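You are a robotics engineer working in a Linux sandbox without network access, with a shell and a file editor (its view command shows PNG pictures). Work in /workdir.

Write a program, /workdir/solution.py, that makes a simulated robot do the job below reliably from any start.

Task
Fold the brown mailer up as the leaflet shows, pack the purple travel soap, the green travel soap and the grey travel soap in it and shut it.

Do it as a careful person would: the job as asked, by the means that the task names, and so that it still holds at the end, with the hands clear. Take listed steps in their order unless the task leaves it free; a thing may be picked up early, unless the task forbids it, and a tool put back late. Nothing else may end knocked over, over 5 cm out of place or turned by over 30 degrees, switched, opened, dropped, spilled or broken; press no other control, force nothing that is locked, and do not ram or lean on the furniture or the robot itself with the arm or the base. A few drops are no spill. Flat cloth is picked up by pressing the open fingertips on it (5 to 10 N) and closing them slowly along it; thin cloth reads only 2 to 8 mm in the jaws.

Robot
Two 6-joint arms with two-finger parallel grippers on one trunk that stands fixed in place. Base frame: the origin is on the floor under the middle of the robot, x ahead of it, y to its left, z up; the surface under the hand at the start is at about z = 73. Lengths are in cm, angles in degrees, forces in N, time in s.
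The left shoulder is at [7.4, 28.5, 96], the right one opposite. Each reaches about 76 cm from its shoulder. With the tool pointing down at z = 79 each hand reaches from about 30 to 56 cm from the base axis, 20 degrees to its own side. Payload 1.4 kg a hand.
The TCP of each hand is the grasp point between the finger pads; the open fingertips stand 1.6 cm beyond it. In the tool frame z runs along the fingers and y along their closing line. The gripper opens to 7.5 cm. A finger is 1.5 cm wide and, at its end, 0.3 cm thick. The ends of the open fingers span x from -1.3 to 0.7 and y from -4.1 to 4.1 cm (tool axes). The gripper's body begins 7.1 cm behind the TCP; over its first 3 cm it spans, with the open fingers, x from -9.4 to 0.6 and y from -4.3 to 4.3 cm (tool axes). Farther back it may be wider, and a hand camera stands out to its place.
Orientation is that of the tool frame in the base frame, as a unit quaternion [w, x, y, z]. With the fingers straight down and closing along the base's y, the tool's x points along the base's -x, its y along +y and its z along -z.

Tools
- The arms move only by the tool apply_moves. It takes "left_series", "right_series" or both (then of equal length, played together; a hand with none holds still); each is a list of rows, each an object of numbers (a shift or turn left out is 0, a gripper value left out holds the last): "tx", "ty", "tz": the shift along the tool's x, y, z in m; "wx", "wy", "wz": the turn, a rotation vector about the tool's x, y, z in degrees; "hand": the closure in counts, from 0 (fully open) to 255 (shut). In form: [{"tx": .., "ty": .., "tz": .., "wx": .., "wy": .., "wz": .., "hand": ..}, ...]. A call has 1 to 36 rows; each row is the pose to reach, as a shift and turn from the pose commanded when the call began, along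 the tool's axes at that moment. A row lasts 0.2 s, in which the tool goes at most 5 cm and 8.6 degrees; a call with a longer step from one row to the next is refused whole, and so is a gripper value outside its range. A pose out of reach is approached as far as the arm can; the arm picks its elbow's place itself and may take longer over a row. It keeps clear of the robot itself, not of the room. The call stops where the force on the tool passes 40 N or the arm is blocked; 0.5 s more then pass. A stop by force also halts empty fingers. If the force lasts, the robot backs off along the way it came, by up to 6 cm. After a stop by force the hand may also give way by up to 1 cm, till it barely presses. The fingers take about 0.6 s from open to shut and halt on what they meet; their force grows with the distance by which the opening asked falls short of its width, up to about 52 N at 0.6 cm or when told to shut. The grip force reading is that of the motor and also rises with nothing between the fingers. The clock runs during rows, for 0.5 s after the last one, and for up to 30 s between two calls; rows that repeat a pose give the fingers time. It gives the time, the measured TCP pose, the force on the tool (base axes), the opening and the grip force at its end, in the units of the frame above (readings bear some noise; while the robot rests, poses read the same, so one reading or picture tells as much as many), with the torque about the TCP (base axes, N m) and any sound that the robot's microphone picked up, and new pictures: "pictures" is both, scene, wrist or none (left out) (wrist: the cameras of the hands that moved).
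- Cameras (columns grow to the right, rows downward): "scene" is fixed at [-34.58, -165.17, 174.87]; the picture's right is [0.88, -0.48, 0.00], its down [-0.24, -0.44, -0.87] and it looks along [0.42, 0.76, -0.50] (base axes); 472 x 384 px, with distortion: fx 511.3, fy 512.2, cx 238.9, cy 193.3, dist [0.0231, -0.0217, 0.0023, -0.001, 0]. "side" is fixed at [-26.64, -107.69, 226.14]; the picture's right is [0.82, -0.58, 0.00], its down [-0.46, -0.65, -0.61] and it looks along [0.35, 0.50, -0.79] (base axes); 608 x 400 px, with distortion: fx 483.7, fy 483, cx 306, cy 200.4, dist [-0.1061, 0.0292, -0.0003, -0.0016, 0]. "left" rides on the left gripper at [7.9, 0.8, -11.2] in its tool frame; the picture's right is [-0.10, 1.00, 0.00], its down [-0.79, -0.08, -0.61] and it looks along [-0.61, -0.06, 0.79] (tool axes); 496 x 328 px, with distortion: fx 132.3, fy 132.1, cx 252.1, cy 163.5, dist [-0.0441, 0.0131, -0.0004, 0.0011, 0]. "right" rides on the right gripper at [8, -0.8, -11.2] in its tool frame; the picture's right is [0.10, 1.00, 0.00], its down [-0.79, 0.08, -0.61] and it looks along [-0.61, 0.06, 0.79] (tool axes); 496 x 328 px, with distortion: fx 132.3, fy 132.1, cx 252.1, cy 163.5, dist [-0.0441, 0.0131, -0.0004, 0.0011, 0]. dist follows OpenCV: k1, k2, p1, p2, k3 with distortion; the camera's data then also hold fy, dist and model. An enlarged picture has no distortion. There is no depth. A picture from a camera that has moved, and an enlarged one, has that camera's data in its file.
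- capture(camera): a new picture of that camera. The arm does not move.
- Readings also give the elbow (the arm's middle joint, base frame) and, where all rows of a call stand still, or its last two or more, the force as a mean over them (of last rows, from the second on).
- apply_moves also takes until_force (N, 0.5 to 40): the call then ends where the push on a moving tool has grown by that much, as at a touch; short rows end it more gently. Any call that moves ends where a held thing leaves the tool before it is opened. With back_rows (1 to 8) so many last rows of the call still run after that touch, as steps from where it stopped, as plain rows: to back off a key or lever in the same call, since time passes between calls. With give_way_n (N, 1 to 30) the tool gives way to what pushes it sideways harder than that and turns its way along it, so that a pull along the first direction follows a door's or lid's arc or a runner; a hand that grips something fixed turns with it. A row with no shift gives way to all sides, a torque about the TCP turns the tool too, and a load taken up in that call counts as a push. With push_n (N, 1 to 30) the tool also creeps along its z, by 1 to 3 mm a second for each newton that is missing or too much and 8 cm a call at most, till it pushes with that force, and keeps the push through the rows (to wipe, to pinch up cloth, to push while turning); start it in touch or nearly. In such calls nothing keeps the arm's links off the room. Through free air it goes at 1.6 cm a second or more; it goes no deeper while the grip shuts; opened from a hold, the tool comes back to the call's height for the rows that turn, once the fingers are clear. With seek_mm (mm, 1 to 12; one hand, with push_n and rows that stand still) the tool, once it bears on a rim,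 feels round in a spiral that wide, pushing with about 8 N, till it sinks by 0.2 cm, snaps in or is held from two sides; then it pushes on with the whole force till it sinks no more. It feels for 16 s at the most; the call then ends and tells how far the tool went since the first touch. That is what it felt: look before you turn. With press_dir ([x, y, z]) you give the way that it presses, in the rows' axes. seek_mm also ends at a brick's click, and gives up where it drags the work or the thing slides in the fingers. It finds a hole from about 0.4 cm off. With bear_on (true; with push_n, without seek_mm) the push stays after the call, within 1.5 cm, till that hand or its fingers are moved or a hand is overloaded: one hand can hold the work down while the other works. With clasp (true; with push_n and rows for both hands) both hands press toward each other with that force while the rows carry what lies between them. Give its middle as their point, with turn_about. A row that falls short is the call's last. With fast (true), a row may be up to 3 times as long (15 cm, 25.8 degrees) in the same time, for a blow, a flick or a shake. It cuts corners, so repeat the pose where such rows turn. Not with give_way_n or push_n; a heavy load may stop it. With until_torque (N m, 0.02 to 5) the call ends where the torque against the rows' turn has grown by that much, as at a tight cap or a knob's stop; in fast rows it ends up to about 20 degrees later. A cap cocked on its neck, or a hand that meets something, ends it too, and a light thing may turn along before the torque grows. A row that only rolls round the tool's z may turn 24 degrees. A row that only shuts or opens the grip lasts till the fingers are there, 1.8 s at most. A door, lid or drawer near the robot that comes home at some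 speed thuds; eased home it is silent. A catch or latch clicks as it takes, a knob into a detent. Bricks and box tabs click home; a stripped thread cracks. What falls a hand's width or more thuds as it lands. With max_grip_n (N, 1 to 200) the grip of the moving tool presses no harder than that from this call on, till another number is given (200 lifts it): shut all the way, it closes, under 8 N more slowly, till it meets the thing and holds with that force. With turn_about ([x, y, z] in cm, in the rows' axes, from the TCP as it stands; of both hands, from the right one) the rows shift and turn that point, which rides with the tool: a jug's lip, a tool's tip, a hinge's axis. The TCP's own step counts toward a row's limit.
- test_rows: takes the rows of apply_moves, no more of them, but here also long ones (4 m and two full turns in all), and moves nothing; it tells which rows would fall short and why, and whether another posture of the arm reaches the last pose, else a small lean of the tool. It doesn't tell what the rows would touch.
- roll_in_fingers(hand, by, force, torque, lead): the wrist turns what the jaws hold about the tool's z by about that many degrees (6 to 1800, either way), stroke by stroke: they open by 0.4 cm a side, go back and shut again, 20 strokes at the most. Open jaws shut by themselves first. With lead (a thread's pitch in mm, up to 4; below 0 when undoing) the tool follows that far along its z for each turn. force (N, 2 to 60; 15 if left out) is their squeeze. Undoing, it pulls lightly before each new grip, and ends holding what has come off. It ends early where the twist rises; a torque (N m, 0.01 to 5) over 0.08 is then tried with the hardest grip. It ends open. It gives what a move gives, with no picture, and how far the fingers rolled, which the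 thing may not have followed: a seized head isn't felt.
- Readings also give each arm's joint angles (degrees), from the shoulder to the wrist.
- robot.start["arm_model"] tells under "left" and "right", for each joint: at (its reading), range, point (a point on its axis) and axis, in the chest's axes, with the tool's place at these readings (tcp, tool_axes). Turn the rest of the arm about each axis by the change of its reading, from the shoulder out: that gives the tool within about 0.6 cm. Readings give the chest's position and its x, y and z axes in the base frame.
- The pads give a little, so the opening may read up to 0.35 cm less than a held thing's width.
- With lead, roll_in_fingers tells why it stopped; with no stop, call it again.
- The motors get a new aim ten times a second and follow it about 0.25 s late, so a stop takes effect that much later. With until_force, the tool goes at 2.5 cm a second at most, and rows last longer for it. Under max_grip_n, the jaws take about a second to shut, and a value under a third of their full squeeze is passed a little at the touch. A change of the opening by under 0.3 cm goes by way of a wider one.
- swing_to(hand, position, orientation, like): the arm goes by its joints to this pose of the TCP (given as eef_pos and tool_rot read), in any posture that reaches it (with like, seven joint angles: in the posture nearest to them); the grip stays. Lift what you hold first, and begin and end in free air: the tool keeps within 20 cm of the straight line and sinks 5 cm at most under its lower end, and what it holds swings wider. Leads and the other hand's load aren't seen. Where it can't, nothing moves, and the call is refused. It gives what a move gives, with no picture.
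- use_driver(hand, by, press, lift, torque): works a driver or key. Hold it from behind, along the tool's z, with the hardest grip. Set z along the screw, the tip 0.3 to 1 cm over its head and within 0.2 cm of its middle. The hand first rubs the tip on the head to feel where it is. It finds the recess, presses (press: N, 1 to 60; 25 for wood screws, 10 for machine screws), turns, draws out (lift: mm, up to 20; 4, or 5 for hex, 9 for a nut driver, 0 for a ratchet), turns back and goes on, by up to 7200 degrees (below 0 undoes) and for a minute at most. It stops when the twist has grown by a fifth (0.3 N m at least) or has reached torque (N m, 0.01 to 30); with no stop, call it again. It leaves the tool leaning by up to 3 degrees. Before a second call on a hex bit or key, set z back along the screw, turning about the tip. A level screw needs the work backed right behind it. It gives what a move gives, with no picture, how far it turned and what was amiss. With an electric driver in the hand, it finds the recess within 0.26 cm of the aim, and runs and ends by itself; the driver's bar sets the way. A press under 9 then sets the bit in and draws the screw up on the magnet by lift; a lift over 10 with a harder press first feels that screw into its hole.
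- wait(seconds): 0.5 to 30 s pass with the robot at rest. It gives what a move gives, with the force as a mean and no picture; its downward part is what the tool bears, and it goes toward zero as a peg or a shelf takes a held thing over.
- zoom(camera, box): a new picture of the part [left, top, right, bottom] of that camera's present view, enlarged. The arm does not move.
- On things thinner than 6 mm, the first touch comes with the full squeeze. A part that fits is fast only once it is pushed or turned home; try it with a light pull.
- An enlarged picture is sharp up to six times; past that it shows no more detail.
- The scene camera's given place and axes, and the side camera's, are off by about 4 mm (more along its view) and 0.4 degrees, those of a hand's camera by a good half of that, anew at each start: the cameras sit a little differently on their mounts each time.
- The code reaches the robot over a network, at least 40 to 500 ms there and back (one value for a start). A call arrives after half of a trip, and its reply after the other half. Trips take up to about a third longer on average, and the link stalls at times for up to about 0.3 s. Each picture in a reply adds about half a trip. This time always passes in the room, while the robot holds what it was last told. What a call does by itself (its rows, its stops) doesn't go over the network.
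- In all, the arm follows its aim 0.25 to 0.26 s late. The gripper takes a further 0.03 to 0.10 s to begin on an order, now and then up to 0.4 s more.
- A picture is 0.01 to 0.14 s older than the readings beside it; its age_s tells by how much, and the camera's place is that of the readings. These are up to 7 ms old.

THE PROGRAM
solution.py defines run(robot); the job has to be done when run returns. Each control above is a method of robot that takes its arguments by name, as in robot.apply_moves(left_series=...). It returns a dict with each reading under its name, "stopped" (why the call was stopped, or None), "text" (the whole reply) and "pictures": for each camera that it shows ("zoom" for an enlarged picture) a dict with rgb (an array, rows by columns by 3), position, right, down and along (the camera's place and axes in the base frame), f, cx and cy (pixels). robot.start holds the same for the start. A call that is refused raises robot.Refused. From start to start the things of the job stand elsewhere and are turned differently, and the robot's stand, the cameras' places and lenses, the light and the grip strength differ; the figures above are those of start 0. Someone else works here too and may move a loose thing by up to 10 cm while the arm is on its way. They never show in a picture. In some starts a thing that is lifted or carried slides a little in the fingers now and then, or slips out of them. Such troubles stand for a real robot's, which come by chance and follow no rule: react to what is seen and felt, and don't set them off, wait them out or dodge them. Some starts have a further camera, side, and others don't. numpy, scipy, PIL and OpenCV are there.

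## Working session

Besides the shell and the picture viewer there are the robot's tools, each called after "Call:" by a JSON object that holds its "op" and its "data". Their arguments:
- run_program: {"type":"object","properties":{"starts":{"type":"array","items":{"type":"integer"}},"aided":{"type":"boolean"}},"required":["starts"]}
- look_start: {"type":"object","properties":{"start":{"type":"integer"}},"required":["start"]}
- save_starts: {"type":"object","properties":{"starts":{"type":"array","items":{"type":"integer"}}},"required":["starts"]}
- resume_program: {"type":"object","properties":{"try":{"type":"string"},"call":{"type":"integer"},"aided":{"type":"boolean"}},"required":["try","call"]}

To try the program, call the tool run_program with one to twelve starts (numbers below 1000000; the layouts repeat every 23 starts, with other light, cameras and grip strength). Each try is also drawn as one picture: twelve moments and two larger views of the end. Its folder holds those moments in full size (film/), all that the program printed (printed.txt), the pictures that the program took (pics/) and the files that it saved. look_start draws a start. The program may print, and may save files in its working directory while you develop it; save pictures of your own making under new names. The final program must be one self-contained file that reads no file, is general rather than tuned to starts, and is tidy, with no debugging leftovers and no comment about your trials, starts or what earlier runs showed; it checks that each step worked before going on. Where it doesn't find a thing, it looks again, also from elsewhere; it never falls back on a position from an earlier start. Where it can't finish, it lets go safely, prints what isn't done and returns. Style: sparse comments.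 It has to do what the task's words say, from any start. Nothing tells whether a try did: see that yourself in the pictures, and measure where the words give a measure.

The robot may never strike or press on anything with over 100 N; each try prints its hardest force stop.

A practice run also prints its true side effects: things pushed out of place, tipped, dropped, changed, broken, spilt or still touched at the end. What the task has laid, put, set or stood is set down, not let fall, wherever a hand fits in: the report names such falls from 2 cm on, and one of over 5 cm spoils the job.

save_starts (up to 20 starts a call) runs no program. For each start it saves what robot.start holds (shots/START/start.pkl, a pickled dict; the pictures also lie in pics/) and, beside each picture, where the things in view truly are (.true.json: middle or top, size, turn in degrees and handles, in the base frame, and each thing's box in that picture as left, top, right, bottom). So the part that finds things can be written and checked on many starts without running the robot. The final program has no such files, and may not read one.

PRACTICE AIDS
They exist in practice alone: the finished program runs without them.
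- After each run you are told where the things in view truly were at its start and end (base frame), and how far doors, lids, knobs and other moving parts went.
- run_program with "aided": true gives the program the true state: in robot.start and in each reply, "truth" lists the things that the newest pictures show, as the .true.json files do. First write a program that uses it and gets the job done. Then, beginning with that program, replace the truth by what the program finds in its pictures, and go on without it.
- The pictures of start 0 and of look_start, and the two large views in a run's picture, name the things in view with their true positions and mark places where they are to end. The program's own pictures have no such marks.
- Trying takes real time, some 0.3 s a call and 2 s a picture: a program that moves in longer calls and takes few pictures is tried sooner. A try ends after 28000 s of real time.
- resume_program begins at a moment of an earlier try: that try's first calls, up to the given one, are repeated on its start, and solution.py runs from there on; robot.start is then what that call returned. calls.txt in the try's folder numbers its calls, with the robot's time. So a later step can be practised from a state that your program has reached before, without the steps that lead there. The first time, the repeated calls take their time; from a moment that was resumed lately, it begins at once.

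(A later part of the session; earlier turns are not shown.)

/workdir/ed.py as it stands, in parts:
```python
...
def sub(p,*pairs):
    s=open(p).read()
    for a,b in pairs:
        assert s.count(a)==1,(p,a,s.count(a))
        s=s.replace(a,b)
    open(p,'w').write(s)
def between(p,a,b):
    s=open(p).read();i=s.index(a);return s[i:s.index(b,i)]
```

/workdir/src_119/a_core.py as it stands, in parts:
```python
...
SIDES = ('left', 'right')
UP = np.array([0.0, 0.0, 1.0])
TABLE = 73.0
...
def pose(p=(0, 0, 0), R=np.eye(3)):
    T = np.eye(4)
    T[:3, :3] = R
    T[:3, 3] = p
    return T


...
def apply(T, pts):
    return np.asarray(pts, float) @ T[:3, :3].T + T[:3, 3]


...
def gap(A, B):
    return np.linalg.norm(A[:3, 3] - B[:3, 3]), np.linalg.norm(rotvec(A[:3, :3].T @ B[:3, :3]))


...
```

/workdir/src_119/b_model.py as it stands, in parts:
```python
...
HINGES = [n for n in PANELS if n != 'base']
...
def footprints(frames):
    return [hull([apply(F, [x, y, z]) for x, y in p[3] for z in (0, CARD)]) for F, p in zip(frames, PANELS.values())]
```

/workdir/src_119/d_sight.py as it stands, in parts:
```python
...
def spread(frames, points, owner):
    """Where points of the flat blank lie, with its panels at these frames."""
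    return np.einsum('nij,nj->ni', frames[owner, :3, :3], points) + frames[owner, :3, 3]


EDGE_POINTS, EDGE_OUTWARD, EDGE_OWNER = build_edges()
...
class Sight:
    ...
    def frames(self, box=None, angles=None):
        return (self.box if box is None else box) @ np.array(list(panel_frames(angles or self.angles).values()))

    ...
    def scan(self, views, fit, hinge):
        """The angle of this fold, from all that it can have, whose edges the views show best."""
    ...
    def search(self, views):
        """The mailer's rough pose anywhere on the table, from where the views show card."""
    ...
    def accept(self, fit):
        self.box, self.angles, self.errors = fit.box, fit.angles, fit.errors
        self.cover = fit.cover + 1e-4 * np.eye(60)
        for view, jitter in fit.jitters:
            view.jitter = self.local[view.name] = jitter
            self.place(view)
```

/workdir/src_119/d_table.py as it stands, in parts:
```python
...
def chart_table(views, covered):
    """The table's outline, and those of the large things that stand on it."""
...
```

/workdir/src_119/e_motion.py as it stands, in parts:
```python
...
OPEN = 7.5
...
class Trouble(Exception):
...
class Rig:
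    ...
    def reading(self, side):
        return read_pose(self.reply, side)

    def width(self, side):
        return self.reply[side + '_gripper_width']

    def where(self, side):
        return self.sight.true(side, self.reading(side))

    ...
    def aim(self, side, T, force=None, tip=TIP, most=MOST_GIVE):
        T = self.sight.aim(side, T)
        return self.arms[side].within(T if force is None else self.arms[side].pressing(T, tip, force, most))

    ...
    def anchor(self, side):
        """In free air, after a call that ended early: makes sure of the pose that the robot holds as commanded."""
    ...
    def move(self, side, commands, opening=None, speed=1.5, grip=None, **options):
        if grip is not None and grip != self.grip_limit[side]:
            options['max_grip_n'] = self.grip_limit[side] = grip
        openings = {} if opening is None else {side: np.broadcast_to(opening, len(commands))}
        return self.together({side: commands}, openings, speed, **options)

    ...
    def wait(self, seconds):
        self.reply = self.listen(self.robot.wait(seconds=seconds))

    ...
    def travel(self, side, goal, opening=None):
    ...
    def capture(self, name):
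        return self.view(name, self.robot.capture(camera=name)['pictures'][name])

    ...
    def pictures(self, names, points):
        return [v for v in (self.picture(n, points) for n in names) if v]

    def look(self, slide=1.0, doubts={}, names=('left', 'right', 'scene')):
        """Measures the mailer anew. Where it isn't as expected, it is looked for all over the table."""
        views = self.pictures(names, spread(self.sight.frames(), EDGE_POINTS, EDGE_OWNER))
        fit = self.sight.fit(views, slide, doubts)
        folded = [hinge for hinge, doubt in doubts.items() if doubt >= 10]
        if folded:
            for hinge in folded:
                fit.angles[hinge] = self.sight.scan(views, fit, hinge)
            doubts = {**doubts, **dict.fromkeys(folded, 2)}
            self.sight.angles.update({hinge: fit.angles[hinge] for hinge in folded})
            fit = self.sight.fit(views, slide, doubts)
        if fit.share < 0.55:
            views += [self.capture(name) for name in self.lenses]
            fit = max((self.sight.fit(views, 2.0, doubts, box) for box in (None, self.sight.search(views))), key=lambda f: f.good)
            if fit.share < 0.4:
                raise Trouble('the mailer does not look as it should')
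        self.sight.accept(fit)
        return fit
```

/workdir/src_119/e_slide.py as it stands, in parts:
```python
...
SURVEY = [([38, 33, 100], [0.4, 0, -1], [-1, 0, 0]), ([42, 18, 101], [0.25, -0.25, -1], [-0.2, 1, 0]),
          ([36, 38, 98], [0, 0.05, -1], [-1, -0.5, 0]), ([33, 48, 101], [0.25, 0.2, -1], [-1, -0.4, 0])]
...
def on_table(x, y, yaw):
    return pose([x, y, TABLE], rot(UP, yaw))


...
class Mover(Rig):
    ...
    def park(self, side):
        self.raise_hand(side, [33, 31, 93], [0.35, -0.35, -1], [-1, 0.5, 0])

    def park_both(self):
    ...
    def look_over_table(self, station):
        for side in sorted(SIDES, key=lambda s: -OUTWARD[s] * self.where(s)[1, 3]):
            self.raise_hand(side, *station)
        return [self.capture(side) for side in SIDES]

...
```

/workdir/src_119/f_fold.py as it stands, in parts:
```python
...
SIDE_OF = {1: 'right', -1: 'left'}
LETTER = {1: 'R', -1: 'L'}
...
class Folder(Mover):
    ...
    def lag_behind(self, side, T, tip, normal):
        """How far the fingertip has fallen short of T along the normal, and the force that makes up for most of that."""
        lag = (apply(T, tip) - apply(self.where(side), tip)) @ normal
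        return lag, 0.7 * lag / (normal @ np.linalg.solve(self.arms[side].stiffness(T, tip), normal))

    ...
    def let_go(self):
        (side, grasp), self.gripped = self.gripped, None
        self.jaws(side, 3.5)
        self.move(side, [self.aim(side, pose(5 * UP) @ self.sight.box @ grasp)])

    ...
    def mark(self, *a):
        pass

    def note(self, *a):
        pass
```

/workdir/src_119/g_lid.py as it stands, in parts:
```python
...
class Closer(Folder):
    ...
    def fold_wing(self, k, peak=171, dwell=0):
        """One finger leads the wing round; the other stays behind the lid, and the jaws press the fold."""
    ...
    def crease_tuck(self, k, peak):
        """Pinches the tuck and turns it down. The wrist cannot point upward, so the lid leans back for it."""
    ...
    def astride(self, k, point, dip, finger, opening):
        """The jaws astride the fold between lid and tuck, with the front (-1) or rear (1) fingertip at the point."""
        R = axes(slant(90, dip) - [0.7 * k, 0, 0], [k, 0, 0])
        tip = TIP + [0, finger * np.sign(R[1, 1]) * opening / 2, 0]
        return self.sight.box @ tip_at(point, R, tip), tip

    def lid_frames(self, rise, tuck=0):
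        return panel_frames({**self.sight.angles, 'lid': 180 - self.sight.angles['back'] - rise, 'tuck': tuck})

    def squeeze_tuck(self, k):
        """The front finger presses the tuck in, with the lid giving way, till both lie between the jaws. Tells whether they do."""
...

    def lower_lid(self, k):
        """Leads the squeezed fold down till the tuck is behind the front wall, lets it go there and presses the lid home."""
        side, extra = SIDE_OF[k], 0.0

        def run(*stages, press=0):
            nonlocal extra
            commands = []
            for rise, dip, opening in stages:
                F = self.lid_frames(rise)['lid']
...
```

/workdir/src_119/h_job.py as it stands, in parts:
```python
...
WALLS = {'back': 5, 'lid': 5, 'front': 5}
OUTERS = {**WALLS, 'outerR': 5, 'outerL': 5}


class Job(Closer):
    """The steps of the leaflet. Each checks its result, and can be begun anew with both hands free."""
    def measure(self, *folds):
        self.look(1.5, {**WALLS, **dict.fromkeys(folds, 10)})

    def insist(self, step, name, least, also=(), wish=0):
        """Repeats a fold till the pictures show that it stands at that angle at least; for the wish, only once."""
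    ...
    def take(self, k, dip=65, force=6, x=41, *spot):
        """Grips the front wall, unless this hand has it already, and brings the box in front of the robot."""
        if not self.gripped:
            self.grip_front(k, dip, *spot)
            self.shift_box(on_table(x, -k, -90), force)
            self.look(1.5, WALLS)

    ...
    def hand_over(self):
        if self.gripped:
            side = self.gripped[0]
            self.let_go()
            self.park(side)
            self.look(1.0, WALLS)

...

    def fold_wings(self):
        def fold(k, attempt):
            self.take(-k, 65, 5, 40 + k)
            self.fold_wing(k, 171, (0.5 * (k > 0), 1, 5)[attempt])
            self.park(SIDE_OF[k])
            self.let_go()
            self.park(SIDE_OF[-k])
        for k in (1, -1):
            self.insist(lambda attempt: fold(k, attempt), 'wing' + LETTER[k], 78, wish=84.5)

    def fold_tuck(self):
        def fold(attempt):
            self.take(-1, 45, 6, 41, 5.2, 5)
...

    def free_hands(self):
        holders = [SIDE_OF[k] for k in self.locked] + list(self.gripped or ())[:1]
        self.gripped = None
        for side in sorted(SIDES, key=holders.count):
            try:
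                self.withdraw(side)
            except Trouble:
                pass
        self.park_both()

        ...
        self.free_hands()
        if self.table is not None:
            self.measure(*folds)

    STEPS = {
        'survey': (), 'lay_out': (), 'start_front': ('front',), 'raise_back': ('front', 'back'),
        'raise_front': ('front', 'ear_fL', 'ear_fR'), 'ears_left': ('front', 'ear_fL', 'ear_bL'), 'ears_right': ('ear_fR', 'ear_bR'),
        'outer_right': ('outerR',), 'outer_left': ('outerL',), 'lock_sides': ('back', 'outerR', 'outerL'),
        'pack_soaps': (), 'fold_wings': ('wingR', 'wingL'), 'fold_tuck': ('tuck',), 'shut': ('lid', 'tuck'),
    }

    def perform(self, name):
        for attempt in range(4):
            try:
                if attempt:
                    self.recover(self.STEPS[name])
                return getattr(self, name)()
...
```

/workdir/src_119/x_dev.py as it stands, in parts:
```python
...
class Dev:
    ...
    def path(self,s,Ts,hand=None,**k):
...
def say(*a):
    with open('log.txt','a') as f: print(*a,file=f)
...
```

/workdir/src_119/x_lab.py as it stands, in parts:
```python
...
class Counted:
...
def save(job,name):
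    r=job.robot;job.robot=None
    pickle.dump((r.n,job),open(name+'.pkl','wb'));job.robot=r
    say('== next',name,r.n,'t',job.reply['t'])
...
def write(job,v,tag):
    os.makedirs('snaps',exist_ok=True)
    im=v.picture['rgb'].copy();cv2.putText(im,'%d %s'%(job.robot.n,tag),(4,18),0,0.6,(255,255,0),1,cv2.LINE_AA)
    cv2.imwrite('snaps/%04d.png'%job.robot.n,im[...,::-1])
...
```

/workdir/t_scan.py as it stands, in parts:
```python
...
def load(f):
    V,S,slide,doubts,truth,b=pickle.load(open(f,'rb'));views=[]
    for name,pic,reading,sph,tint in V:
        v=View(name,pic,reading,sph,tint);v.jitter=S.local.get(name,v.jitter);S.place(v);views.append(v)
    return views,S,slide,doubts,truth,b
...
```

View /workdir/v.png

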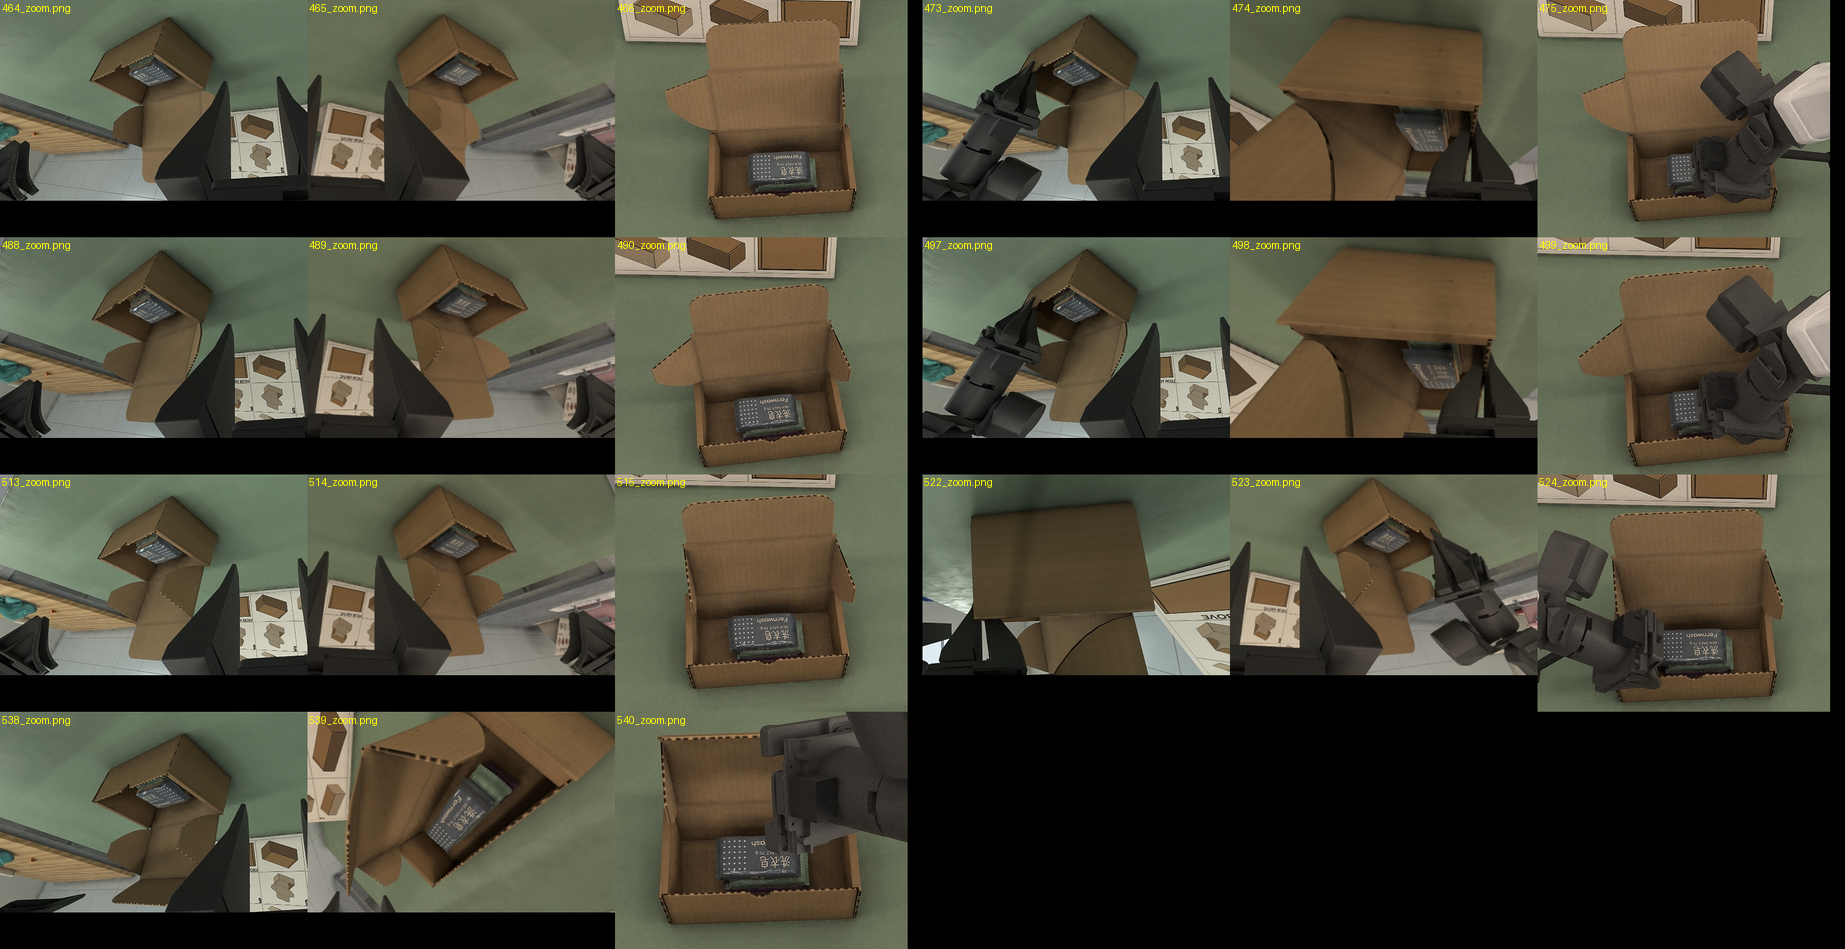

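```bash
cd /workdir && sed -n 110,200p src/f_fold.py; grep -n "def lag_behind" -A14 src/*.py; grep -n "def withdraw" -A32 src/*.py; grep -n "def park" -A16 src/e_slide.py; grep -n "def survey" -A30 src/e_slide.py
```

```text
        """Leads one hand through poses at which it exerts forces, while the holding hand bears against them."""
        holder, T, force, point = self.brace
        return self.together({side: [self.aim(side, P, f, tip) for P, f in stages],
                              holder: [self.aim(holder, T, force - f * [1, 1, 0], point) for _, f in stages]},
                             {} if openings is None else {side: openings}, speed)

    def lag_behind(self, side, T, tip, normal):
        """How far the fingertip has fallen short of T along the normal, and the force that makes up for most of that."""
        lag = (apply(T, tip) - apply(self.where(side), tip)) @ normal
        return lag, 0.7 * lag / (normal @ np.linalg.solve(self.arms[side].stiffness(T, tip), normal))

    def bend(self, side, stage, angles, dwell, tip=TIP, limit=16):
        """Folds a panel against a load that is learnt on the way. stage(angle) gives pose, normal and expected load."""
        extra = 0.0
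        for angle in np.r_[angles, [angles[-1]] * 4]:
            T, normal, load = stage(angle)
            self.press(side, [(T, normal * (load + extra))], tip=tip)
            lag, more = self.lag_behind(side, T, tip, normal)
            self.note(round(angle), self.tip_in_box(side, tip).round(1), round(lag, 2), round(load + extra, 1), self.tip_in_box(other(side)).round(1))
            if angle == angles[-1] and lag < 0.2:
                break
            extra = np.clip(extra + np.clip(more, -2, 2), -load, limit - load)
        self.wait(dwell)
        self.mark('peak')
        back = [stage(a) for a in np.linspace(angle, 0.6 * angle - 15, 9)]
        self.press(side, [(T, n * (load + extra) * max(0, 1 - i / 6)) for i, (T, n, _) in enumerate(back)], tip=tip)

    def wall_stage(self, k, wall, x, attitudes, r=6.1, tip=TIP):
        def stage(angle):
            attitude = [np.interp(angle, list(attitudes), v) for v in zip(*attitudes.values())]
            normal = self.push(k, on_wall(wall, angle, 0, 0, 0) - on_wall(wall, angle, 0, 0, 1))
            return self.spot(k, on_wall(wall, angle, x, r, 0.35), attitude, tip), normal, 2 + angle / 25
        return stage

    def under_lid(self):
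        rest, presser, rod = self.sight.angles['front'], (85, 66, 0), (75 - heading(self.sight.box), 18, 90)
        arc = [on_wall(-1, a, 0, 5.3, -0.25) for a in np.linspace(rest + 8, 0, 7)]
        self.travel('right', self.spot(1, [4, 32, 3], rod), 0)
        self.travel('left', self.spot(-1, arc[0] + 4 * UP, presser), 0)
        self.lead(-1, arc[:1], presser)
        self.lead(-1, arc, presser, np.outer(np.linspace(0, 4, 7), -UP), 0.3)
        self.lead(1, [[1.5, 15.5, 2.2]], rod)
        self.mark('under', 'right')
        self.lead(-1, arc[::-1] + [arc[0] + 3 * UP], presser, speed=0.8)
        self.hold(-1, (-1, -1.5), (90, 52, 90), 17, 3)
        self.mark('holding', 'left')

    def draw_blank(self, place):
        """With its walls half up, one fingertip on the floor draws the blank along."""
        spot, box = np.array([0, 2, CARD]), self.sight.box
        self.park_both()
        side, R, _ = max(((s, *self.easiest(s, [apply(box, spot)])) for s in SIDES), key=lambda option: option[2])
        self.travel(side, tip_at(apply(box, spot) + 3 * UP, R), 0)
        self.stroke(box, pose(place, box[:3, :3]), {side: (spot, R)}, 8)
        self.sight.box = pose(place, box[:3, :3])
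        self.park(side)

    def bend_front(self, y, attitude, peak, dwell):
        x = max((2.5, 0, -2.5), key=lambda x: self.elbow_room('right', self.spot(1, [x, y, CARD], attitude)))
        self.hold(1, (x, y), attitude, 15)
        stage = self.wall_stage(-1, -1, 5 - x, {30: (95, 19, 90), 95: (97, 21, 90), 148: (105, 30, 90)})
        start = self.sight.angles['front'] - 6
        self.travel('left', pose(-3 * self.sight.box[:3, 1]) @ stage(start)[0], 0)
        self.bend('left', stage, np.linspace(start, peak, 2 + int((peak - start) / 14)), dwell)
        self.sight.angles['front'] = max(start, 0.62 * (peak - 14))
        self.lead(-1, [[5 - x, -13, 5]], (95, 22, 90))
        self.mark('front')
        self.lead(1, [[x, y, CARD], [x, 0.8 * y, 4], [x + 0.5, 0.3 * y, 11]], attitude, speed=2)

    def grip_front(self, k, dip=65, x=4.5, z=4.5):
        side, attitude = SIDE_OF[k], (180, dip, 0)
        x = max((x, 2.5, -2.5), key=lambda x: min(2.5, self.elbow_room(side, self.spot(k, [x, -5.4, z], attitude))))
        grasp = self.spot(k, [x, -5.4, z], attitude)
        self.travel(side, self.spot(k, [x, -6, 9], attitude), 4.5)
        self.lead(k, [[x, -5.8, z]], attitude)
        self.move(side, [self.aim(side, grasp)], 0, grip=200)
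        self.wait(1)
        self.gripped = side, inv(self.sight.box) @ grasp

    def shift_box(self, goal, press=1.5, lean=0):
        side, grasp = self.gripped
        box, grasp = self.sight.box, turn([0, -5.4, 0], [1, 0, 0], lean) @ grasp
        self.move(side, [self.aim(side, blend(box, goal, u) @ grasp, -press * UP) for u in np.linspace(0, 1, 7)[1:]])
        self.sight.box = goal
        self.brace = side, goal @ grasp, -press * UP, TIP

    def let_go(self):
        (side, grasp), self.gripped = self.gripped, None
        self.jaws(side, 3.5)
        self.move(side, [self.aim(side, pose(5 * UP) @ self.sight.box @ grasp)])

src/f_fold.py:116:    def lag_behind(self, side, T, tip, normal):
src/f_fold.py-117-        """How far the fingertip has fallen short of T along the normal, and the force that makes up for most of that."""
src/f_fold.py-118-        lag = (apply(T, tip) - apply(self.where(side), tip)) @ normal
src/f_fold.py-119-        return lag, 0.7 * lag / (normal @ np.linalg.solve(self.arms[side].stiffness(T, tip), normal))
src/f_fold.py-120-
src/f_fold.py-121-    def bend(self, side, stage, angles, dwell, tip=TIP, limit=16):
src/f_fold.py-122-        """Folds a panel against a load that is learnt on the way. stage(angle) gives pose, normal and expected load."""
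src/f_fold.py-123-        extra = 0.0
src/f_fold.py-124-        for angle in np.r_[angles, [angles[-1]] * 4]:
src/f_fold.py-125-            T, normal, load = stage(angle)
src/f_fold.py-126-            self.press(side, [(T, normal * (load + extra))], tip=tip)
src/f_fold.py-127-            lag, more = self.lag_behind(side, T, tip, normal)
src/f_fold.py-128-            self.note(round(angle), self.tip_in_box(side, tip).round(1), round(lag, 2), round(load + extra, 1), self.tip_in_box(other(side)).round(1))
src/f_fold.py-129-            if angle == angles[-1] and lag < 0.2:
src/f_fold.py-130-                break
src/e_slide.py:52:    def withdraw(self, side):
src/e_slide.py-53-        """Lets go of what the hand holds or presses, and draws it back."""
src/e_slide.py-54-        if self.reading(side)[2, 3] > TABLE + 26:
src/e_slide.py-55-            return
src/e_slide.py-56-        self.move(side, [self.reading(side)], speed=2.5)
src/e_slide.py-57-        if self.reply[side + '_grip_force'] > 3 and self.width(side) > 0.08:
src/e_slide.py-58-            self.jaws(side, min(OPEN, self.width(side) + 2))
src/e_slide.py-59-        T = self.reading(side)
src/e_slide.py-60-        self.move(side, [self.arms[side].within(pose(up * UP - back * T[:3, 2]) @ T) for up, back in ((0.7, 3), (4, 5))])
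src/e_slide.py-61-
src/e_slide.py-62-    def look_over_table(self, station):
src/e_slide.py-63-        for side in sorted(SIDES, key=lambda s: -OUTWARD[s] * self.where(s)[1, 3]):
src/e_slide.py-64-            self.raise_hand(side, *station)
src/e_slide.py-65-        return [self.capture(side) for side in SIDES]
src/e_slide.py-66-
src/e_slide.py-67-    def survey(self):
src/e_slide.py-68-        views = list(self.lenses.values())
src/e_slide.py-69-        for count, station in enumerate(SURVEY):
src/e_slide.py-70-            views += self.look_over_table(station)
src/e_slide.py-71-            if count == 0:
src/e_slide.py-72-                views += [self.capture(name) for name in self.fixed]
src/e_slide.py-73-                continue
src/e_slide.py-74-            fit = self.sight.fit(views, 2.0, {}, self.sight.search(views))
src/e_slide.py-75-            if fit.share < 0.55:
src/e_slide.py-76-                continue
src/e_slide.py-77-            self.sight.accept(fit)
src/e_slide.py-78-            self.table, self.stands = chart_table([v for v in views if v.name in SIDES], footprints(self.sight.frames()))
src/e_slide.py-79-            found = {kind: find_soap(views, kind, self.table) for kind in SOAPS}
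src/e_slide.py-80-            self.soaps = {kind: soap for kind, (soap, score) in found.items() if score > SURE}
src/e_slide.py-81-            if len(self.soaps) == len(SOAPS):
src/e_slide.py-82-                return
src/e_slide.py-83-        raise Trouble('the mailer or one of the soaps was not found')
src/e_slide.py-84-
40:    def park(self, side):
41-        self.raise_hand(side, [33, 31, 93], [0.35, -0.35, -1], [-1, 0.5, 0])
42-
43:    def park_both(self):
44-        try:
45-            self.park('left')
46-        except Trouble:
47-            self.park('right')
48-            self.park('left')
49-        else:
50-            self.park('right')
51-
52-    def withdraw(self, side):
53-        """Lets go of what the hand holds or presses, and draws it back."""
54-        if self.reading(side)[2, 3] > TABLE + 26:
55-            return
56-        self.move(side, [self.reading(side)], speed=2.5)
57-        if self.reply[side + '_grip_force'] > 3 and self.width(side) > 0.08:
58-            self.jaws(side, min(OPEN, self.width(side) + 2))
59-        T = self.reading(side)
67:    def survey(self):
68-        views = list(self.lenses.values())
69-        for count, station in enumerate(SURVEY):
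70-            views += self.look_over_table(station)
71-            if count == 0:
72-                views += [self.capture(name) for name in self.fixed]
73-                continue
74-            fit = self.sight.fit(views, 2.0, {}, self.sight.search(views))
75-            if fit.share < 0.55:
76-                continue
77-            self.sight.accept(fit)
78-            self.table, self.stands = chart_table([v for v in views if v.name in SIDES], footprints(self.sight.frames()))
79-            found = {kind: find_soap(views, kind, self.table) for kind in SOAPS}
80-            self.soaps = {kind: soap for kind, (soap, score) in found.items() if score > SURE}
81-            if len(self.soaps) == len(SOAPS):
82-                return
83-        raise Trouble('the mailer or one of the soaps was not found')
84-
85-    def look_at_soap(self, side, kind):
86-        """Measures a soap anew, from nearby if it is still there. Tells how far off it was."""
87-        was = self.soaps[kind][:3, 3]
88-        corners = np.pad(disc(was, 9), ((0, 0), (0, 1)), constant_values=was[2])
89-        soap, score = find_soap(self.pictures([side], corners), kind, disc(was, 4))
90-        if score < SURE:
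91-            soap = self.seek_soap(side, kind)
92-        self.soaps[kind] = soap
93-        return np.linalg.norm(soap[:3, 3] - was)
94-
95-    def check_soaps(self):
96-        views = self.look_over_table(SURVEY[0])
97-        for kind, was in self.soaps.items():
```

```bash
cd /workdir && grep -A3 -h "next shut" runs/112_start1*/log.txt | grep -v "^--" | cut -c1-200 | head -50; grep -h "look" runs/112_start1*/log.txt | grep -E "wing|tuck" | cut -c1-150 | head -60
```

```text
== next shut 486 t 824.0
  look 505 [39.5  0.6] -93 true ([40.9, 0.2], -94.0) 0.84 front 89/? back 91/? lid 86/? tuck 88/?
# 509 shut ([40.9, 0.2], -94.0, 0) {'topL': 91, 'topR': 91, 'ear_fL': 90, 'outerL': 90, 'innerL': 88, 'wingL': 90, 'ear_fR': 90, 'outerR': 90, 'ear_bL': 90, 'innerR': 88, 'wingR': 90}
# 510 end ([40.9, 0.2], -94.0, 0) {'topL': 91, 'topR': 91, 'ear_fL': 90, 'outerL': 90, 'innerL': 88, 'wingL': 90, 'ear_fR': 90, 'outerR': 90, 'ear_bL': 90, 'innerR': 88, 'wingR': 90}
== next shut 473 t 853.9
   ! 486 apply_moves stopped in row 3 (right hand): the held thing left the tool; the commanded pose is now the measured one
  look 493 [40.1  0.7] -93 true ([39.8, 0.5], -94.0) 0.82 front 88/? back 91/? lid 86/? tuck 87/?
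# 497 shut ([39.8, 0.5], -94.0, 0) {'topL': 91, 'topR': 92, 'ear_fL': 90, 'outerL': 90, 'wingL': 89, 'innerL': 88, 'ear_fR': 90, 'outerR': 90, 'ear_bL': 90, 'innerR': 87, 'wingR': 91}
== next shut 495 t 1015.3
  look 514 [39.7  0.4] -92 true ([39.4, -0.2], -93.0) 0.93 front 88/? back 90/? lid 86/? tuck 87/?
# 518 shut ([39.4, -0.2], -93.0, 0) {'topL': 89, 'topR': 90, 'ear_fL': 90, 'outerL': 90, 'innerL': 91, 'wingL': 89, 'ear_fR': 90, 'outerR': 90, 'innerR': 90, 'ear_bL': 90, 'wingR': 91}
# 519 end ([39.4, -0.2], -93.0, 0) {'topL': 89, 'topR': 90, 'ear_fL': 90, 'outerL': 90, 'innerL': 91, 'wingL': 89, 'ear_fR': 90, 'outerR': 90, 'innerR': 90, 'ear_bL': 90, 'wingR': 91}
== next shut 498 t 838.8
   ! 511 apply_moves stopped in row 3 (right hand): the held thing left the tool; the commanded pose is now the measured one
  look 518 [40.2  0.5] -92 true ([39.7, 0.2], -93.0) 0.88 front 88/? back 91/? lid 86/? tuck 87/?
# 522 shut ([39.7, 0.2], -93.0, 0) {'topL': 92, 'topR': 92, 'ear_fL': 90, 'outerL': 90, 'wingL': 89, 'innerL': 88, 'ear_fR': 90, 'outerR': 90, 'ear_bL': 90, 'innerR': 88, 'wingR': 92}
== next shut 485 t 841.6
  look 504 [40.4  0.7] -91 true ([40.7, 0.8], -91.0) 0.92 front 88/? back 91/? lid 86/? tuck 88/?
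# 508 shut ([40.7, 0.8], -91.0, 0) {'topL': 91, 'ear_fL': 90, 'topR': 92, 'outerL': 90, 'wingL': 89, 'innerL': 89, 'ear_fR': 90, 'ear_bL': 90, 'outerR': 90, 'wingR': 89, 'innerR': 88}
# 509 end ([40.7, 0.8], -91.0, 0) {'topL': 91, 'ear_fL': 90, 'topR': 92, 'outerL': 90, 'wingL': 89, 'innerL': 89, 'ear_fR': 90, 'ear_bL': 90, 'outerR': 90, 'wingR': 89, 'innerR': 88}
== next shut 491 t 958.2
  look 510 [39.7  0.5] -91 true ([40.2, 0.5], -91.0) 0.92 front 88/? back 90/? lid 86/? tuck 87/?
# 514 shut ([40.2, 0.5], -91.0, 0) {'topL': 89, 'topR': 90, 'ear_fL': 90, 'outerL': 90, 'ear_fR': 90, 'outerR': 90, 'innerL': 91, 'wingL': 89, 'innerR': 90, 'wingR': 92, 'ear_bL': 90}
# 515 end ([40.2, 0.5], -91.0, 0) {'topL': 89, 'topR': 90, 'ear_fL': 90, 'outerL': 90, 'ear_fR': 90, 'outerR': 90, 'innerL': 91, 'wingL': 89, 'innerR': 90, 'wingR': 92, 'ear_bL': 90}
== next shut 489 t 818.3
   ! 501 apply_moves stopped in row 2 (right hand): the held thing left the tool; the commanded pose is now the measured one
  look 509 [40.3  0.6] -92 true ([40.0, 0.4], -92.0) 0.84 front 87/? back 90/? lid 86/? tuck 87/?
# 513 shut ([40.0, 0.4], -92.0, 0) {'topL': 90, 'topR': 92, 'ear_fL': 90, 'outerL': 90, 'wingL': 89, 'innerL': 90, 'ear_fR': 90, 'outerR': 90, 'ear_bL': 90, 'innerR': 87, 'wingR': 91}
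== next shut 477 t 934.4
  look 496 [40.5  0.6] -92 true ([40.7, 0.6], -92.0) 0.83 front 88/? back 90/? lid 86/? tuck 87/?
# 500 shut ([40.7, 0.6], -92.0, 0) {'topL': 91, 'ear_fL': 90, 'topR': 92, 'outerL': 90, 'innerL': 89, 'wingL': 90, 'ear_fR': 90, 'outerR': 90, 'ear_bL': 90, 'innerR': 87, 'wingR': 92}
# 501 end ([40.7, 0.6], -92.0, 0) {'topL': 91, 'ear_fL': 90, 'topR': 92, 'outerL': 90, 'innerL': 89, 'wingL': 90, 'ear_fR': 90, 'outerR': 90, 'ear_bL': 90, 'innerR': 87, 'wingR': 92}
== next shut 466 t 951.3
   ! 479 apply_moves stopped in row 3 (right hand): the held thing left the tool; the commanded pose is now the measured one
  look 486 [39.7  0.4] -93 true ([39.4, -0.1], -94.0) 0.89 front 88/? back 91/? lid 86/? tuck 88/?
# 490 shut ([39.4, -0.1], -94.0, 0) {'topL': 90, 'topR': 92, 'ear_fL': 90, 'outerL': 90, 'wingL': 89, 'innerL': 89, 'outerR': 90, 'ear_fR': 90, 'innerR': 87, 'wingR': 92, 'ear_bL': 90}
== next shut 474 t 867.4
   ! 487 apply_moves stopped in row 3 (right hand): the held thing left the tool; the commanded pose is now the measured one
  look 494 [40.1  0.7] -93 true ([40.4, 0.3], -93.0) 0.95 front 88/? back 91/? lid 86/? tuck 87/?
# 498 shut ([40.4, 0.3], -93.0, 0) {'topL': 91, 'topR': 93, 'ear_fL': 90, 'outerL': 90, 'wingL': 89, 'innerL': 88, 'ear_fR': 90, 'outerR': 90, 'innerR': 86, 'wingR': 91, 'ear_bL': 90}
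== next shut 537 t 889.7
  look 556 [39.9  0.4] -92 true ([39.7, 1.1], -90.0) 0.86 front 89/? back 91/? lid 85/? tuck 88/?
# 560 shut ([39.7, 1.1], -90.0, 0) {'topL': 92, 'topR': 93, 'ear_fL': 90, 'ear_fR': 90, 'outerR': 90, 'outerL': 90, 'wingL': 89, 'innerL': 88, 'wingR': 90, 'innerR': 86, 'ear_bR': 90}
# 561 end ([39.7, 1.1], -90.0, 0) {'topL': 92, 'topR': 93, 'ear_fL': 90, 'ear_fR': 90, 'outerR': 90, 'outerL': 90, 'wingL': 89, 'innerL': 88, 'wingR': 90, 'innerR': 86, 'ear_bR': 90}
== next shut 486 t 925.5
  look 505 [40.4  0.7] -92 true ([39.7, 1.1], -92.0) 0.88 front 88/? back 91/? lid 86/? tuck 87/?
# 509 shut ([39.7, 1.1], -92.0, 0) {'topL': 91, 'topR': 92, 'ear_fL': 90, 'outerL': 90, 'ear_fR': 90, 'wingL': 89, 'innerL': 89, 'outerR': 90, 'innerR': 87, 'wingR': 92, 'ear_bL': 90}
# 510 end ([39.7, 1.1], -92.0, 0) {'topL': 91, 'topR': 92, 'ear_fL': 90, 'outerL': 90, 'ear_fR': 90, 'wingL': 89, 'innerL': 89, 'outerR': 90, 'innerR': 87, 'wingR': 92, 'ear_bL': 90}
  look 432 [41.1  0.9] -89 true ([42.2, 0.5], -90.0) 0.91 front 89/? back 88/? wingR 90/91
  look 456 [39.8 -1.2] -91 true ([40.9, -1.5], -92.0) 0.88 front 89/? back 88/? wingL 91/90
  look 482 [40.1  0.7] -93 true ([41.4, 0.4], -93.0) 0.86 front 91/90 back 85/84 tuck 49/49
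  look 505 [39.5  0.6] -93 true ([40.9, 0.2], -94.0) 0.84 front 89/? back 91/? lid 86/? tuck 88/?
  look 422 [41.2  0.9] -89 true ([40.8, 0.6], -90.0) 0.83 front 89/? back 89/? wingR 91/91
  look 444 [39.7 -0.7] -90 true ([39.4, -0.9], -91.0) 0.86 front 88/? back 89/? wingL 88/87
  look 469 [40.1  0.7] -92 true ([39.8, 0.5], -93.0) 0.83 front 91/91 back 86/84 tuck 55/54
  look 493 [40.1  0.7] -93 true ([39.8, 0.5], -94.0) 0.82 front 88/? back 91/? lid 86/? tuck 87/?
  look 444 [41.1  0.9] -90 true ([40.8, 0.4], -91.0) 0.97 front 88/? back 86/? wingR 90/91
  look 466 [39.8 -1.1] -91 true ([39.5, -1.6], -92.0) 0.95 front 88/? back 87/? wingL 87/86
  look 491 [40.5  0.5] -92 true ([40.2, 0.0], -92.0) 0.94 front 89/90 back 84/84 tuck 54/54
  look 514 [39.7  0.4] -92 true ([39.4, -0.2], -93.0) 0.93 front 88/? back 90/? lid 86/? tuck 87/?
  look 447 [41.3  0.8] -90 true ([40.7, 0.4], -90.0) 0.92 front 88/? back 88/? wingR 92/92
  look 469 [39.9 -0.9] -91 true ([39.2, -1.3], -92.0) 0.91 front 88/? back 89/? wingL 87/87
  look 494 [40.4  0.7] -92 true ([39.8, 0.4], -93.0) 0.94 front 90/90 back 85/84 tuck 55/54
  look 518 [40.2  0.5] -92 true ([39.7, 0.2], -93.0) 0.88 front 88/? back 91/? lid 86/? tuck 87/?
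  look 434 [41.2  0.7] -90 true ([41.4, 0.9], -90.0) 0.91 front 88/? back 89/? wingR 90/89
  look 456 [39.8 -1.2] -91 true ([40.1, -1.0], -91.0) 0.91 front 88/? back 86/? wingL 86/85
  look 481 [40.8  0.7] -92 true ([41.0, 0.9], -91.0) 0.90 front 90/? back 85/84 tuck 54/54
  look 504 [40.4  0.7] -91 true ([40.7, 0.8], -91.0) 0.92 front 88/? back 91/? lid 86/? tuck 88/?
  look 438 [40.3  0.6] -91 true ([40.7, 0.6], -91.0) 0.92 front 88/? back 85/? wingR 92/92
  look 461 [39.5 -1. ] -91 true ([39.9, -1.0], -91.0) 0.94 front 88/? back 85/? wingL 86/86
  look 487 [40.5  0.7] -92 true ([40.9, 0.7], -91.0) 0.91 front 89/? back 85/84 tuck 50/50
  look 510 [39.7  0.5] -91 true ([40.2, 0.5], -91.0) 0.92 front 88/? back 90/? lid 86/? tuck 87/?
  look 438 [41.2  0.6] -90 true ([40.9, 0.4], -90.0) 0.86 front 87/? back 88/? wingR 90/91
  look 460 [39.9 -0.7] -91 true ([39.5, -0.9], -91.0) 0.88 front 87/? back 88/? wingL 85/87
  look 485 [40.2  0.5] -92 true ([40.0, 0.5], -92.0) 0.84 front 90/90 back 85/84 tuck 54/54
  look 509 [40.3  0.6] -92 true ([40.0, 0.4], -92.0) 0.84 front 87/? back 90/? lid 86/? tuck 87/?
  look 426 [41.3  0.8] -89 true ([41.3, 0.8], -90.0) 0.84 front 89/? back 88/? wingR 91/92
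  look 448 [40.  -1.2] -92 true ([40.0, -1.2], -92.0) 0.86 front 88/? back 87/? wingL 92/90
  look 473 [41.   0.7] -92 true ([41.1, 0.7], -92.0) 0.82 front 89/89 back 85/84 tuck 48/48
  look 496 [40.5  0.6] -92 true ([40.7, 0.6], -92.0) 0.83 front 88/? back 90/? lid 86/? tuck 87/?
  look 415 [40.3  0.7] -90 true ([40.1, 0.3], -91.0) 0.91 front 88/? back 88/? wingR 93/93
  look 437 [39.6 -0.7] -91 true ([39.4, -1.1], -92.0) 0.90 front 88/? back 88/? wingL 86/85
  look 462 [40.   0.5] -93 true ([39.7, 0.1], -93.0) 0.93 front 91/? back 85/84 tuck 53/54
  look 486 [39.7  0.4] -93 true ([39.4, -0.1], -94.0) 0.89 front 88/? back 91/? lid 86/? tuck 88/?
  look 423 [40.5  0.7] -90 true ([40.7, 0.4], -90.0) 0.90 front 88/? back 88/? wingR 92/92
  look 445 [39.4 -1. ] -91 true ([39.6, -1.4], -91.0) 0.90 front 88/? back 88/? wingL 85/85
  look 470 [40.3  0.7] -92 true ([40.5, 0.3], -92.0) 0.90 front 90/90 back 86/85 tuck 47/47
  look 494 [40.1  0.7] -93 true ([40.4, 0.3], -93.0) 0.95 front 88/? back 91/? lid 86/? tuck 87/?
  look 486 [41.7  0.6] -89 true ([41.2, 1.4], -88.0) 0.88 front 89/? back 88/? wingR 89/90
  look 508 [39.4 -1.1] -90 true ([39.0, -0.4], -88.0) 0.87 front 89/? back 89/? wingL 88/87
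  look 533 [40.2  0.5] -92 true ([39.8, 1.1], -90.0) 0.84 front 90/90 back 88/86 tuck 46/46
  look 556 [39.9  0.4] -92 true ([39.7, 1.1], -90.0) 0.86 front 89/? back 91/? lid 85/? tuck 88/?
  look 435 [41.8  0.8] -89 true ([40.9, 1.2], -89.0) 0.96 front 87/? back 89/? wingR 93/92
  look 457 [40.5 -1. ] -90 true ([39.6, -0.6], -90.0) 0.92 front 87/? back 89/? wingL 85/85
  look 482 [40.9  0.9] -92 true ([40.1, 1.4], -92.0) 0.90 front 88/89 back 86/84 tuck 49/49
  look 505 [40.4  0.7] -92 true ([39.7, 1.1], -92.0) 0.88 front 88/? back 91/? lid 86/? tuck 87/?
```

Call:
{"op": "save_starts", "data": {"starts": [173,174]}}

```text
shots/173: start.pkl, pics/000_scene.true.json, pics/000_right.true.json, pics/000_left.true.json, pics/000_side.true.json
shots/174: start.pkl, pics/000_scene.true.json, pics/000_right.true.json, pics/000_left.true.json, pics/000_side.true.json
```

```bash
cd /workdir && cat ed.py && sed -n 1,40p src/e_slide.py && cat > e1.py <<'E'
from ed import *
sub('src/e_motion.py',
('''    def look(self, slide=1.0, doubts={}, names=('left', 'right', 'scene')):
        """Measures the mailer anew. Where it isn't as expected, it is looked for all over the table."""
        views = self.pictures(names, spread(self.sight.frames(), EDGE_POINTS, EDGE_OWNER))
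        fit = self.sight.fit(views, slide, doubts)
        folded = [hinge for hinge, doubt in doubts.items() if doubt >= 10]
        if folded:
            for hinge in folded:
                fit.angles[hinge] = self.sight.scan(views, fit, hinge)
            doubts = {**doubts, **dict.fromkeys(folded, 2)}
            self.sight.angles.update({hinge: fit.angles[hinge] for hinge in folded})
            fit = self.sight.fit(views, slide, doubts)
        if fit.share < 0.55:
            views += [self.capture(name) for name in self.lenses]
            fit = max((self.sight.fit(views, 2.0, doubts, box) for box in (None, self.sight.search(views))), key=lambda f: f.good)
            if fit.share < 0.4:
                raise Trouble('the mailer does not look as it should')
        self.sight.accept(fit)
        return fit
''','''    def size_up(self, slide, doubts, names=('left', 'right', 'scene')):
        """New pictures, and the fit to them. Folds in much doubt are tried at all their angles."""
        folded = [hinge for hinge, doubt in doubts.items() if doubt >= 10]
        shapes = [self.sight.angles] + [{**self.sight.angles, 'lid': 0}] * ('lid' in folded)
        views = self.pictures(names, np.vstack([spread(self.sight.frames(angles=a), EDGE_POINTS, EDGE_OWNER) for a in shapes]))
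        fit = self.sight.fit(views, slide, doubts)
        if folded:
            for hinge in folded:
                self.sight.angles[hinge] = fit.angles[hinge] = self.sight.scan(views, fit, hinge)
            fit = self.sight.fit(views, slide, {**doubts, **dict.fromkeys(folded, 2)})
        return views, fit

    def look(self, slide=1.0, doubts={}, names=('left', 'right', 'scene')):
        """Measures the mailer anew. Where it isn't as expected, it is looked for all over the table."""
        views, fit = self.size_up(slide, doubts, names)
        if fit.share < 0.55:
            views += [self.capture(name) for name in self.lenses]
            fit = max((self.sight.fit(views, 2.0, doubts, box) for box in (None, self.sight.search(views))), key=lambda f: f.good)
            if max(doubts.values(), default=0) >= 10:
                self.sight.box = fit.box
                fit = self.size_up(1.5, doubts, names)[1]
            if fit.share < 0.4:
                raise Trouble('the mailer does not look as it should')
        self.sight.accept(fit)
        return fit
'''))
s=open('src/g_lid.py').read()
i=s.index('    def lower_lid(self, k):')
s=s[:i]+'''    def see_tuck(self, rise):
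        """With the jaws astride the fold: measures the box, which may have slid, and gives the tuck's angle."""
        self.sight.angles.update(back=91, lid=89 - rise, tuck=120)
        fit = self.size_up(1.2, {'lid': 6, 'tuck': 10})[1]
        self.note('seen', fit.share, fit.box[:2, 3], fit.angles['back'], fit.angles['lid'], fit.angles['tuck'])
        if fit.share < 0.5:
            return 120
        self.sight.accept(fit)
        return fit.angles['tuck']

    def lower_lid(self, k):
        """Leads the squeezed fold down till the tuck is behind the front wall, lets it go there and presses the lid home."""
        side, extra, squeeze = SIDE_OF[k], 0.0, 4.5

        def run(*stages, press=0):
            nonlocal extra
            commands = []
            for rise, dip, depth, opening in stages:
                F = self.lid_frames(rise)['lid']
                T, tip = self.astride(k, apply(F, [0, 23.18 - depth, 0]), dip, 1, opening)
                normal = self.sight.box[:3, :3] @ F[:3, 2]
                commands.append(self.aim(side, T, normal * (np.interp(rise, [30, 90], [3, 0.5]) + extra + press), tip))
            self.move(side, commands, [s[3] for s in stages], 1.0)
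            lag, more = self.lag_behind(side, T, tip, normal)
            extra = np.clip(extra + np.clip(more, -1.5, 1.5), -2, 6)
            self.note('lag', round(lag, 2), 'extra', round(extra, 1))
            self.mark(str(stages[-1]), side)
            return lag

        def reaches(rise, slack=1.0):
            for _ in range(4):
                lag = run((rise, rise + 16, 3.7, squeeze))
                if lag < slack:
                    break
            return lag < 1.3

        def enters():
            nonlocal squeeze
            for left in range(5, -1, -1):
                if not reaches(50):
                    return False
                tuck = self.see_tuck(50)
                if tuck < 116 and left:
                    squeeze = max(2.5, squeeze - 0.4)
                elif reaches(40) and reaches(31, 0.35) and self.see_tuck(31) > 108:
                    return True
            return False

        self.sight.angles['back'] = 91
        if reaches(65) and enters():
            run((28, 60, 3.3, squeeze), (26, 70, 3.3, 4.8), (24, 70, 3.3, 6), (22, 70, 3.3, OPEN))
            run((15, 66, 3.3, OPEN), (8, 63, 3.3, OPEN), (0, 60, 3.3, OPEN), press=1)
            run((0, 60, 3.3, OPEN), press=4)
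            self.wait(15)
            self.sight.angles.update(lid=90, tuck=90)
        else:
            extra = 0.0
            run((65, 81, 3.7, squeeze), (75, 84, 3.3, 4.5), (75, 84, 2, OPEN))
            self.sight.angles.update(lid=10, tuck=70)
        T = self.where(side)
        self.move(side, [self.aim(side, pose(h * UP) @ T) for h in (0, 2, 7)])
'''
open('src/g_lid.py','w').write(s)
sub('src/h_job.py',
('''    def fold_wings(self):
        def fold(k, attempt):''','''    def fold_wings(self):
        """Work on one wing can bend the other back, so both are measured each time."""
        def fold(k, attempt):'''),
('''        for k in (1, -1):
            self.insist(lambda attempt: fold(k, attempt), 'wing' + LETTER[k], 78, wish=84.5)
''','''        for k in (1, -1):
            self.insist(lambda attempt: fold(k, attempt), 'wing' + LETTER[k], 78, ['wing' + LETTER[-k]], 84.5)
        for k in (1, -1):
            self.insist(lambda attempt: fold(k, attempt), 'wing' + LETTER[k], 80, ['wing' + LETTER[-k]])
'''))
E
python3 e1.py; ls shots/173 shots/174
```

```text
import os;os.chdir('/workdir')
def sub(p,*pairs):
    s=open(p).read()
    for a,b in pairs:
        assert s.count(a)==1,(p,a,s.count(a))
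        s=s.replace(a,b)
    open(p,'w').write(s)
def between(p,a,b):
    s=open(p).read();i=s.index(a);return s[i:s.index(b,i)]
from e_motion import *

OUTWARD = {'left': 1, 'right': -1}
SURVEY = [([38, 33, 100], [0.4, 0, -1], [-1, 0, 0]), ([42, 18, 101], [0.25, -0.25, -1], [-0.2, 1, 0]),
          ([36, 38, 98], [0, 0.05, -1], [-1, -0.5, 0]), ([33, 48, 101], [0.25, 0.2, -1], [-1, -0.4, 0])]
SURE = 0.42


def heading(T):
    return np.degrees(np.arctan2(T[1, 0], T[0, 0]))


def wrap(degrees):
    return (degrees + 180) % 360 - 180


def on_table(x, y, yaw):
    return pose([x, y, TABLE], rot(UP, yaw))


def slant(azimuth, dip):
    a, d = np.radians([azimuth, dip])
    return np.array([np.cos(a) * np.cos(d), np.sin(a) * np.cos(d), -np.sin(d)])


def facing(k, azimuth, dip, roll):
    """A hand's axes: it points along the slant, and its camera is rolled away from below. k = -1 mirrors it."""
    R = axes(slant(azimuth, dip), slant(azimuth, dip + 90)) @ rot(UP, roll)
    return axes(R[:, 2] * [k, 1, 1], R[:, 0] * [k, 1, 1])


class Mover(Rig):
    """Finds the things, and slides them about on the table."""
    lag = 7.0

    def raise_hand(self, side, point, z, x):
        m = np.array([1, OUTWARD[side], 1])
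        self.travel(side, pose(m * point, axes(m * z, m * x)))

    def park(self, side):
shots/173:
pics
start.pkl

shots/174:
pics
start.pkl
```

```bash
cd /workdir && cat > e2.py <<'E'
from ed import *
old=between('src/h_job.py','    def fold_wings(self):','    def free_hands(self):')
sub('src/h_job.py',(old,'''    def set_wings(self, wish):
        """Work on one flap can bend another back, so all are measured each time."""
        def fold(k, attempt):
            self.take(-k, 65, 5, 40 + k)
            self.fold_wing(k, 171, (0.5 * (k > 0), 1, 5)[attempt])
            self.park(SIDE_OF[k])
            self.let_go()
            self.park(SIDE_OF[-k])
        for k in (1, -1):
            self.insist(lambda attempt: fold(k, attempt), 'wing' + LETTER[k], 78, FLAPS, wish)

    def fold_wings(self):
        self.set_wings(84.5)
        self.set_wings(82)

    def fold_tuck(self, wish=46):
        def fold(attempt):
            self.take(-1, 45, 6, 41, 5.2, 5)
            self.crease_tuck(1, 98 + 6 * attempt)
            self.let_go()
            self.park('left')
        self.insist(fold, 'tuck', 35, FLAPS, wish)

    def shut(self):
        def lead_down(_):
            if self.sight.angles['lid'] > 30:
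                raise Trouble('the lid is half shut')
            self.set_wings(80)
            self.fold_tuck(0)
            if max(np.divide(gap(self.sight.box, on_table(40.5, 0, -90)), [3, 8])) > 1:
                self.take(-1, 45, 6, 41, 5.2, 5)
                self.hand_over()
            if self.squeeze_tuck(1):
                self.lower_lid(1)
            self.park('right')
            self.wait(5)
        self.insist(lead_down, 'lid', 76, FLAPS)

'''),
("OUTERS = {**WALLS, 'outerR': 5, 'outerL': 5}\n","OUTERS = {**WALLS, 'outerR': 5, 'outerL': 5}\nFLAPS = 'wingR', 'wingL', 'tuck'\n"),
("'fold_wings': ('wingR', 'wingL'), 'fold_tuck': ('tuck',), 'shut': ('lid', 'tuck'),","'fold_wings': FLAPS, 'fold_tuck': FLAPS, 'shut': ('lid', *FLAPS),"))
sub('src/g_lid.py',("for h in (0, 2, 7)])","for h in (0, 2, 7, 13)])"))
E
python3 e2.py
cat >> src/x_lab.py <<'E'

def adopt(robot,start,n,**assume):
    """A fresh Job at a resumed moment of an unaided try."""
    s0=pickle.load(open('/workdir/shots/%d/start.pkl'%start,'rb'))
    R=Counted(robot,n);keep=R.start;R.start=s0;j=Job(R);R.start=keep;j.reply=robot.start
    for side in SIDES:
        j.command[side]=j.reading(side);j.opening[side]=min(OPEN,j.width(side));j.anchor(side)
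    for c in j.lenses: R.capture(camera=c)
    j.sight.angles={h:90. for h in HINGES};j.sight.angles.update(R.truth);j.sight.angles.update(assume)
    j.sight.box=on_table(*R.base[0][:2],R.base[1]);j.locked={1,-1};j.sight.box[2,3]=TABLE
    say('adopt',R.base,R.truth)
    j.park('right');views=[j.capture(c) for c in j.lenses]
    for st in SURVEY[:2]: views+=j.look_over_table(st)
    fit=j.sight.fit(views,1.0,{});j.sight.accept(fit)
    j.table,j.stands=chart_table([v for v in views if v.name in SIDES],footprints(j.sight.frames()))
    j.park_both();j.measure('lid',*FLAPS)
    j.travel('right',j.astride(1,[0,-2,22],70,-1,4)[0]);j.measure('lid',*FLAPS)
    return j
E
cat > solution.py <<'E'
import sys; sys.path.insert(0,'/workdir/src')
from x_lab import *
def run(robot):
    LOUD.update(mark=False,note=False)
    j=adopt(robot,174,490)
    save(j,'shut')
    LOUD.update(mark=True,note=True)
    j.perform('shut');j.mark('end')
E
```

```text
(no output)
```

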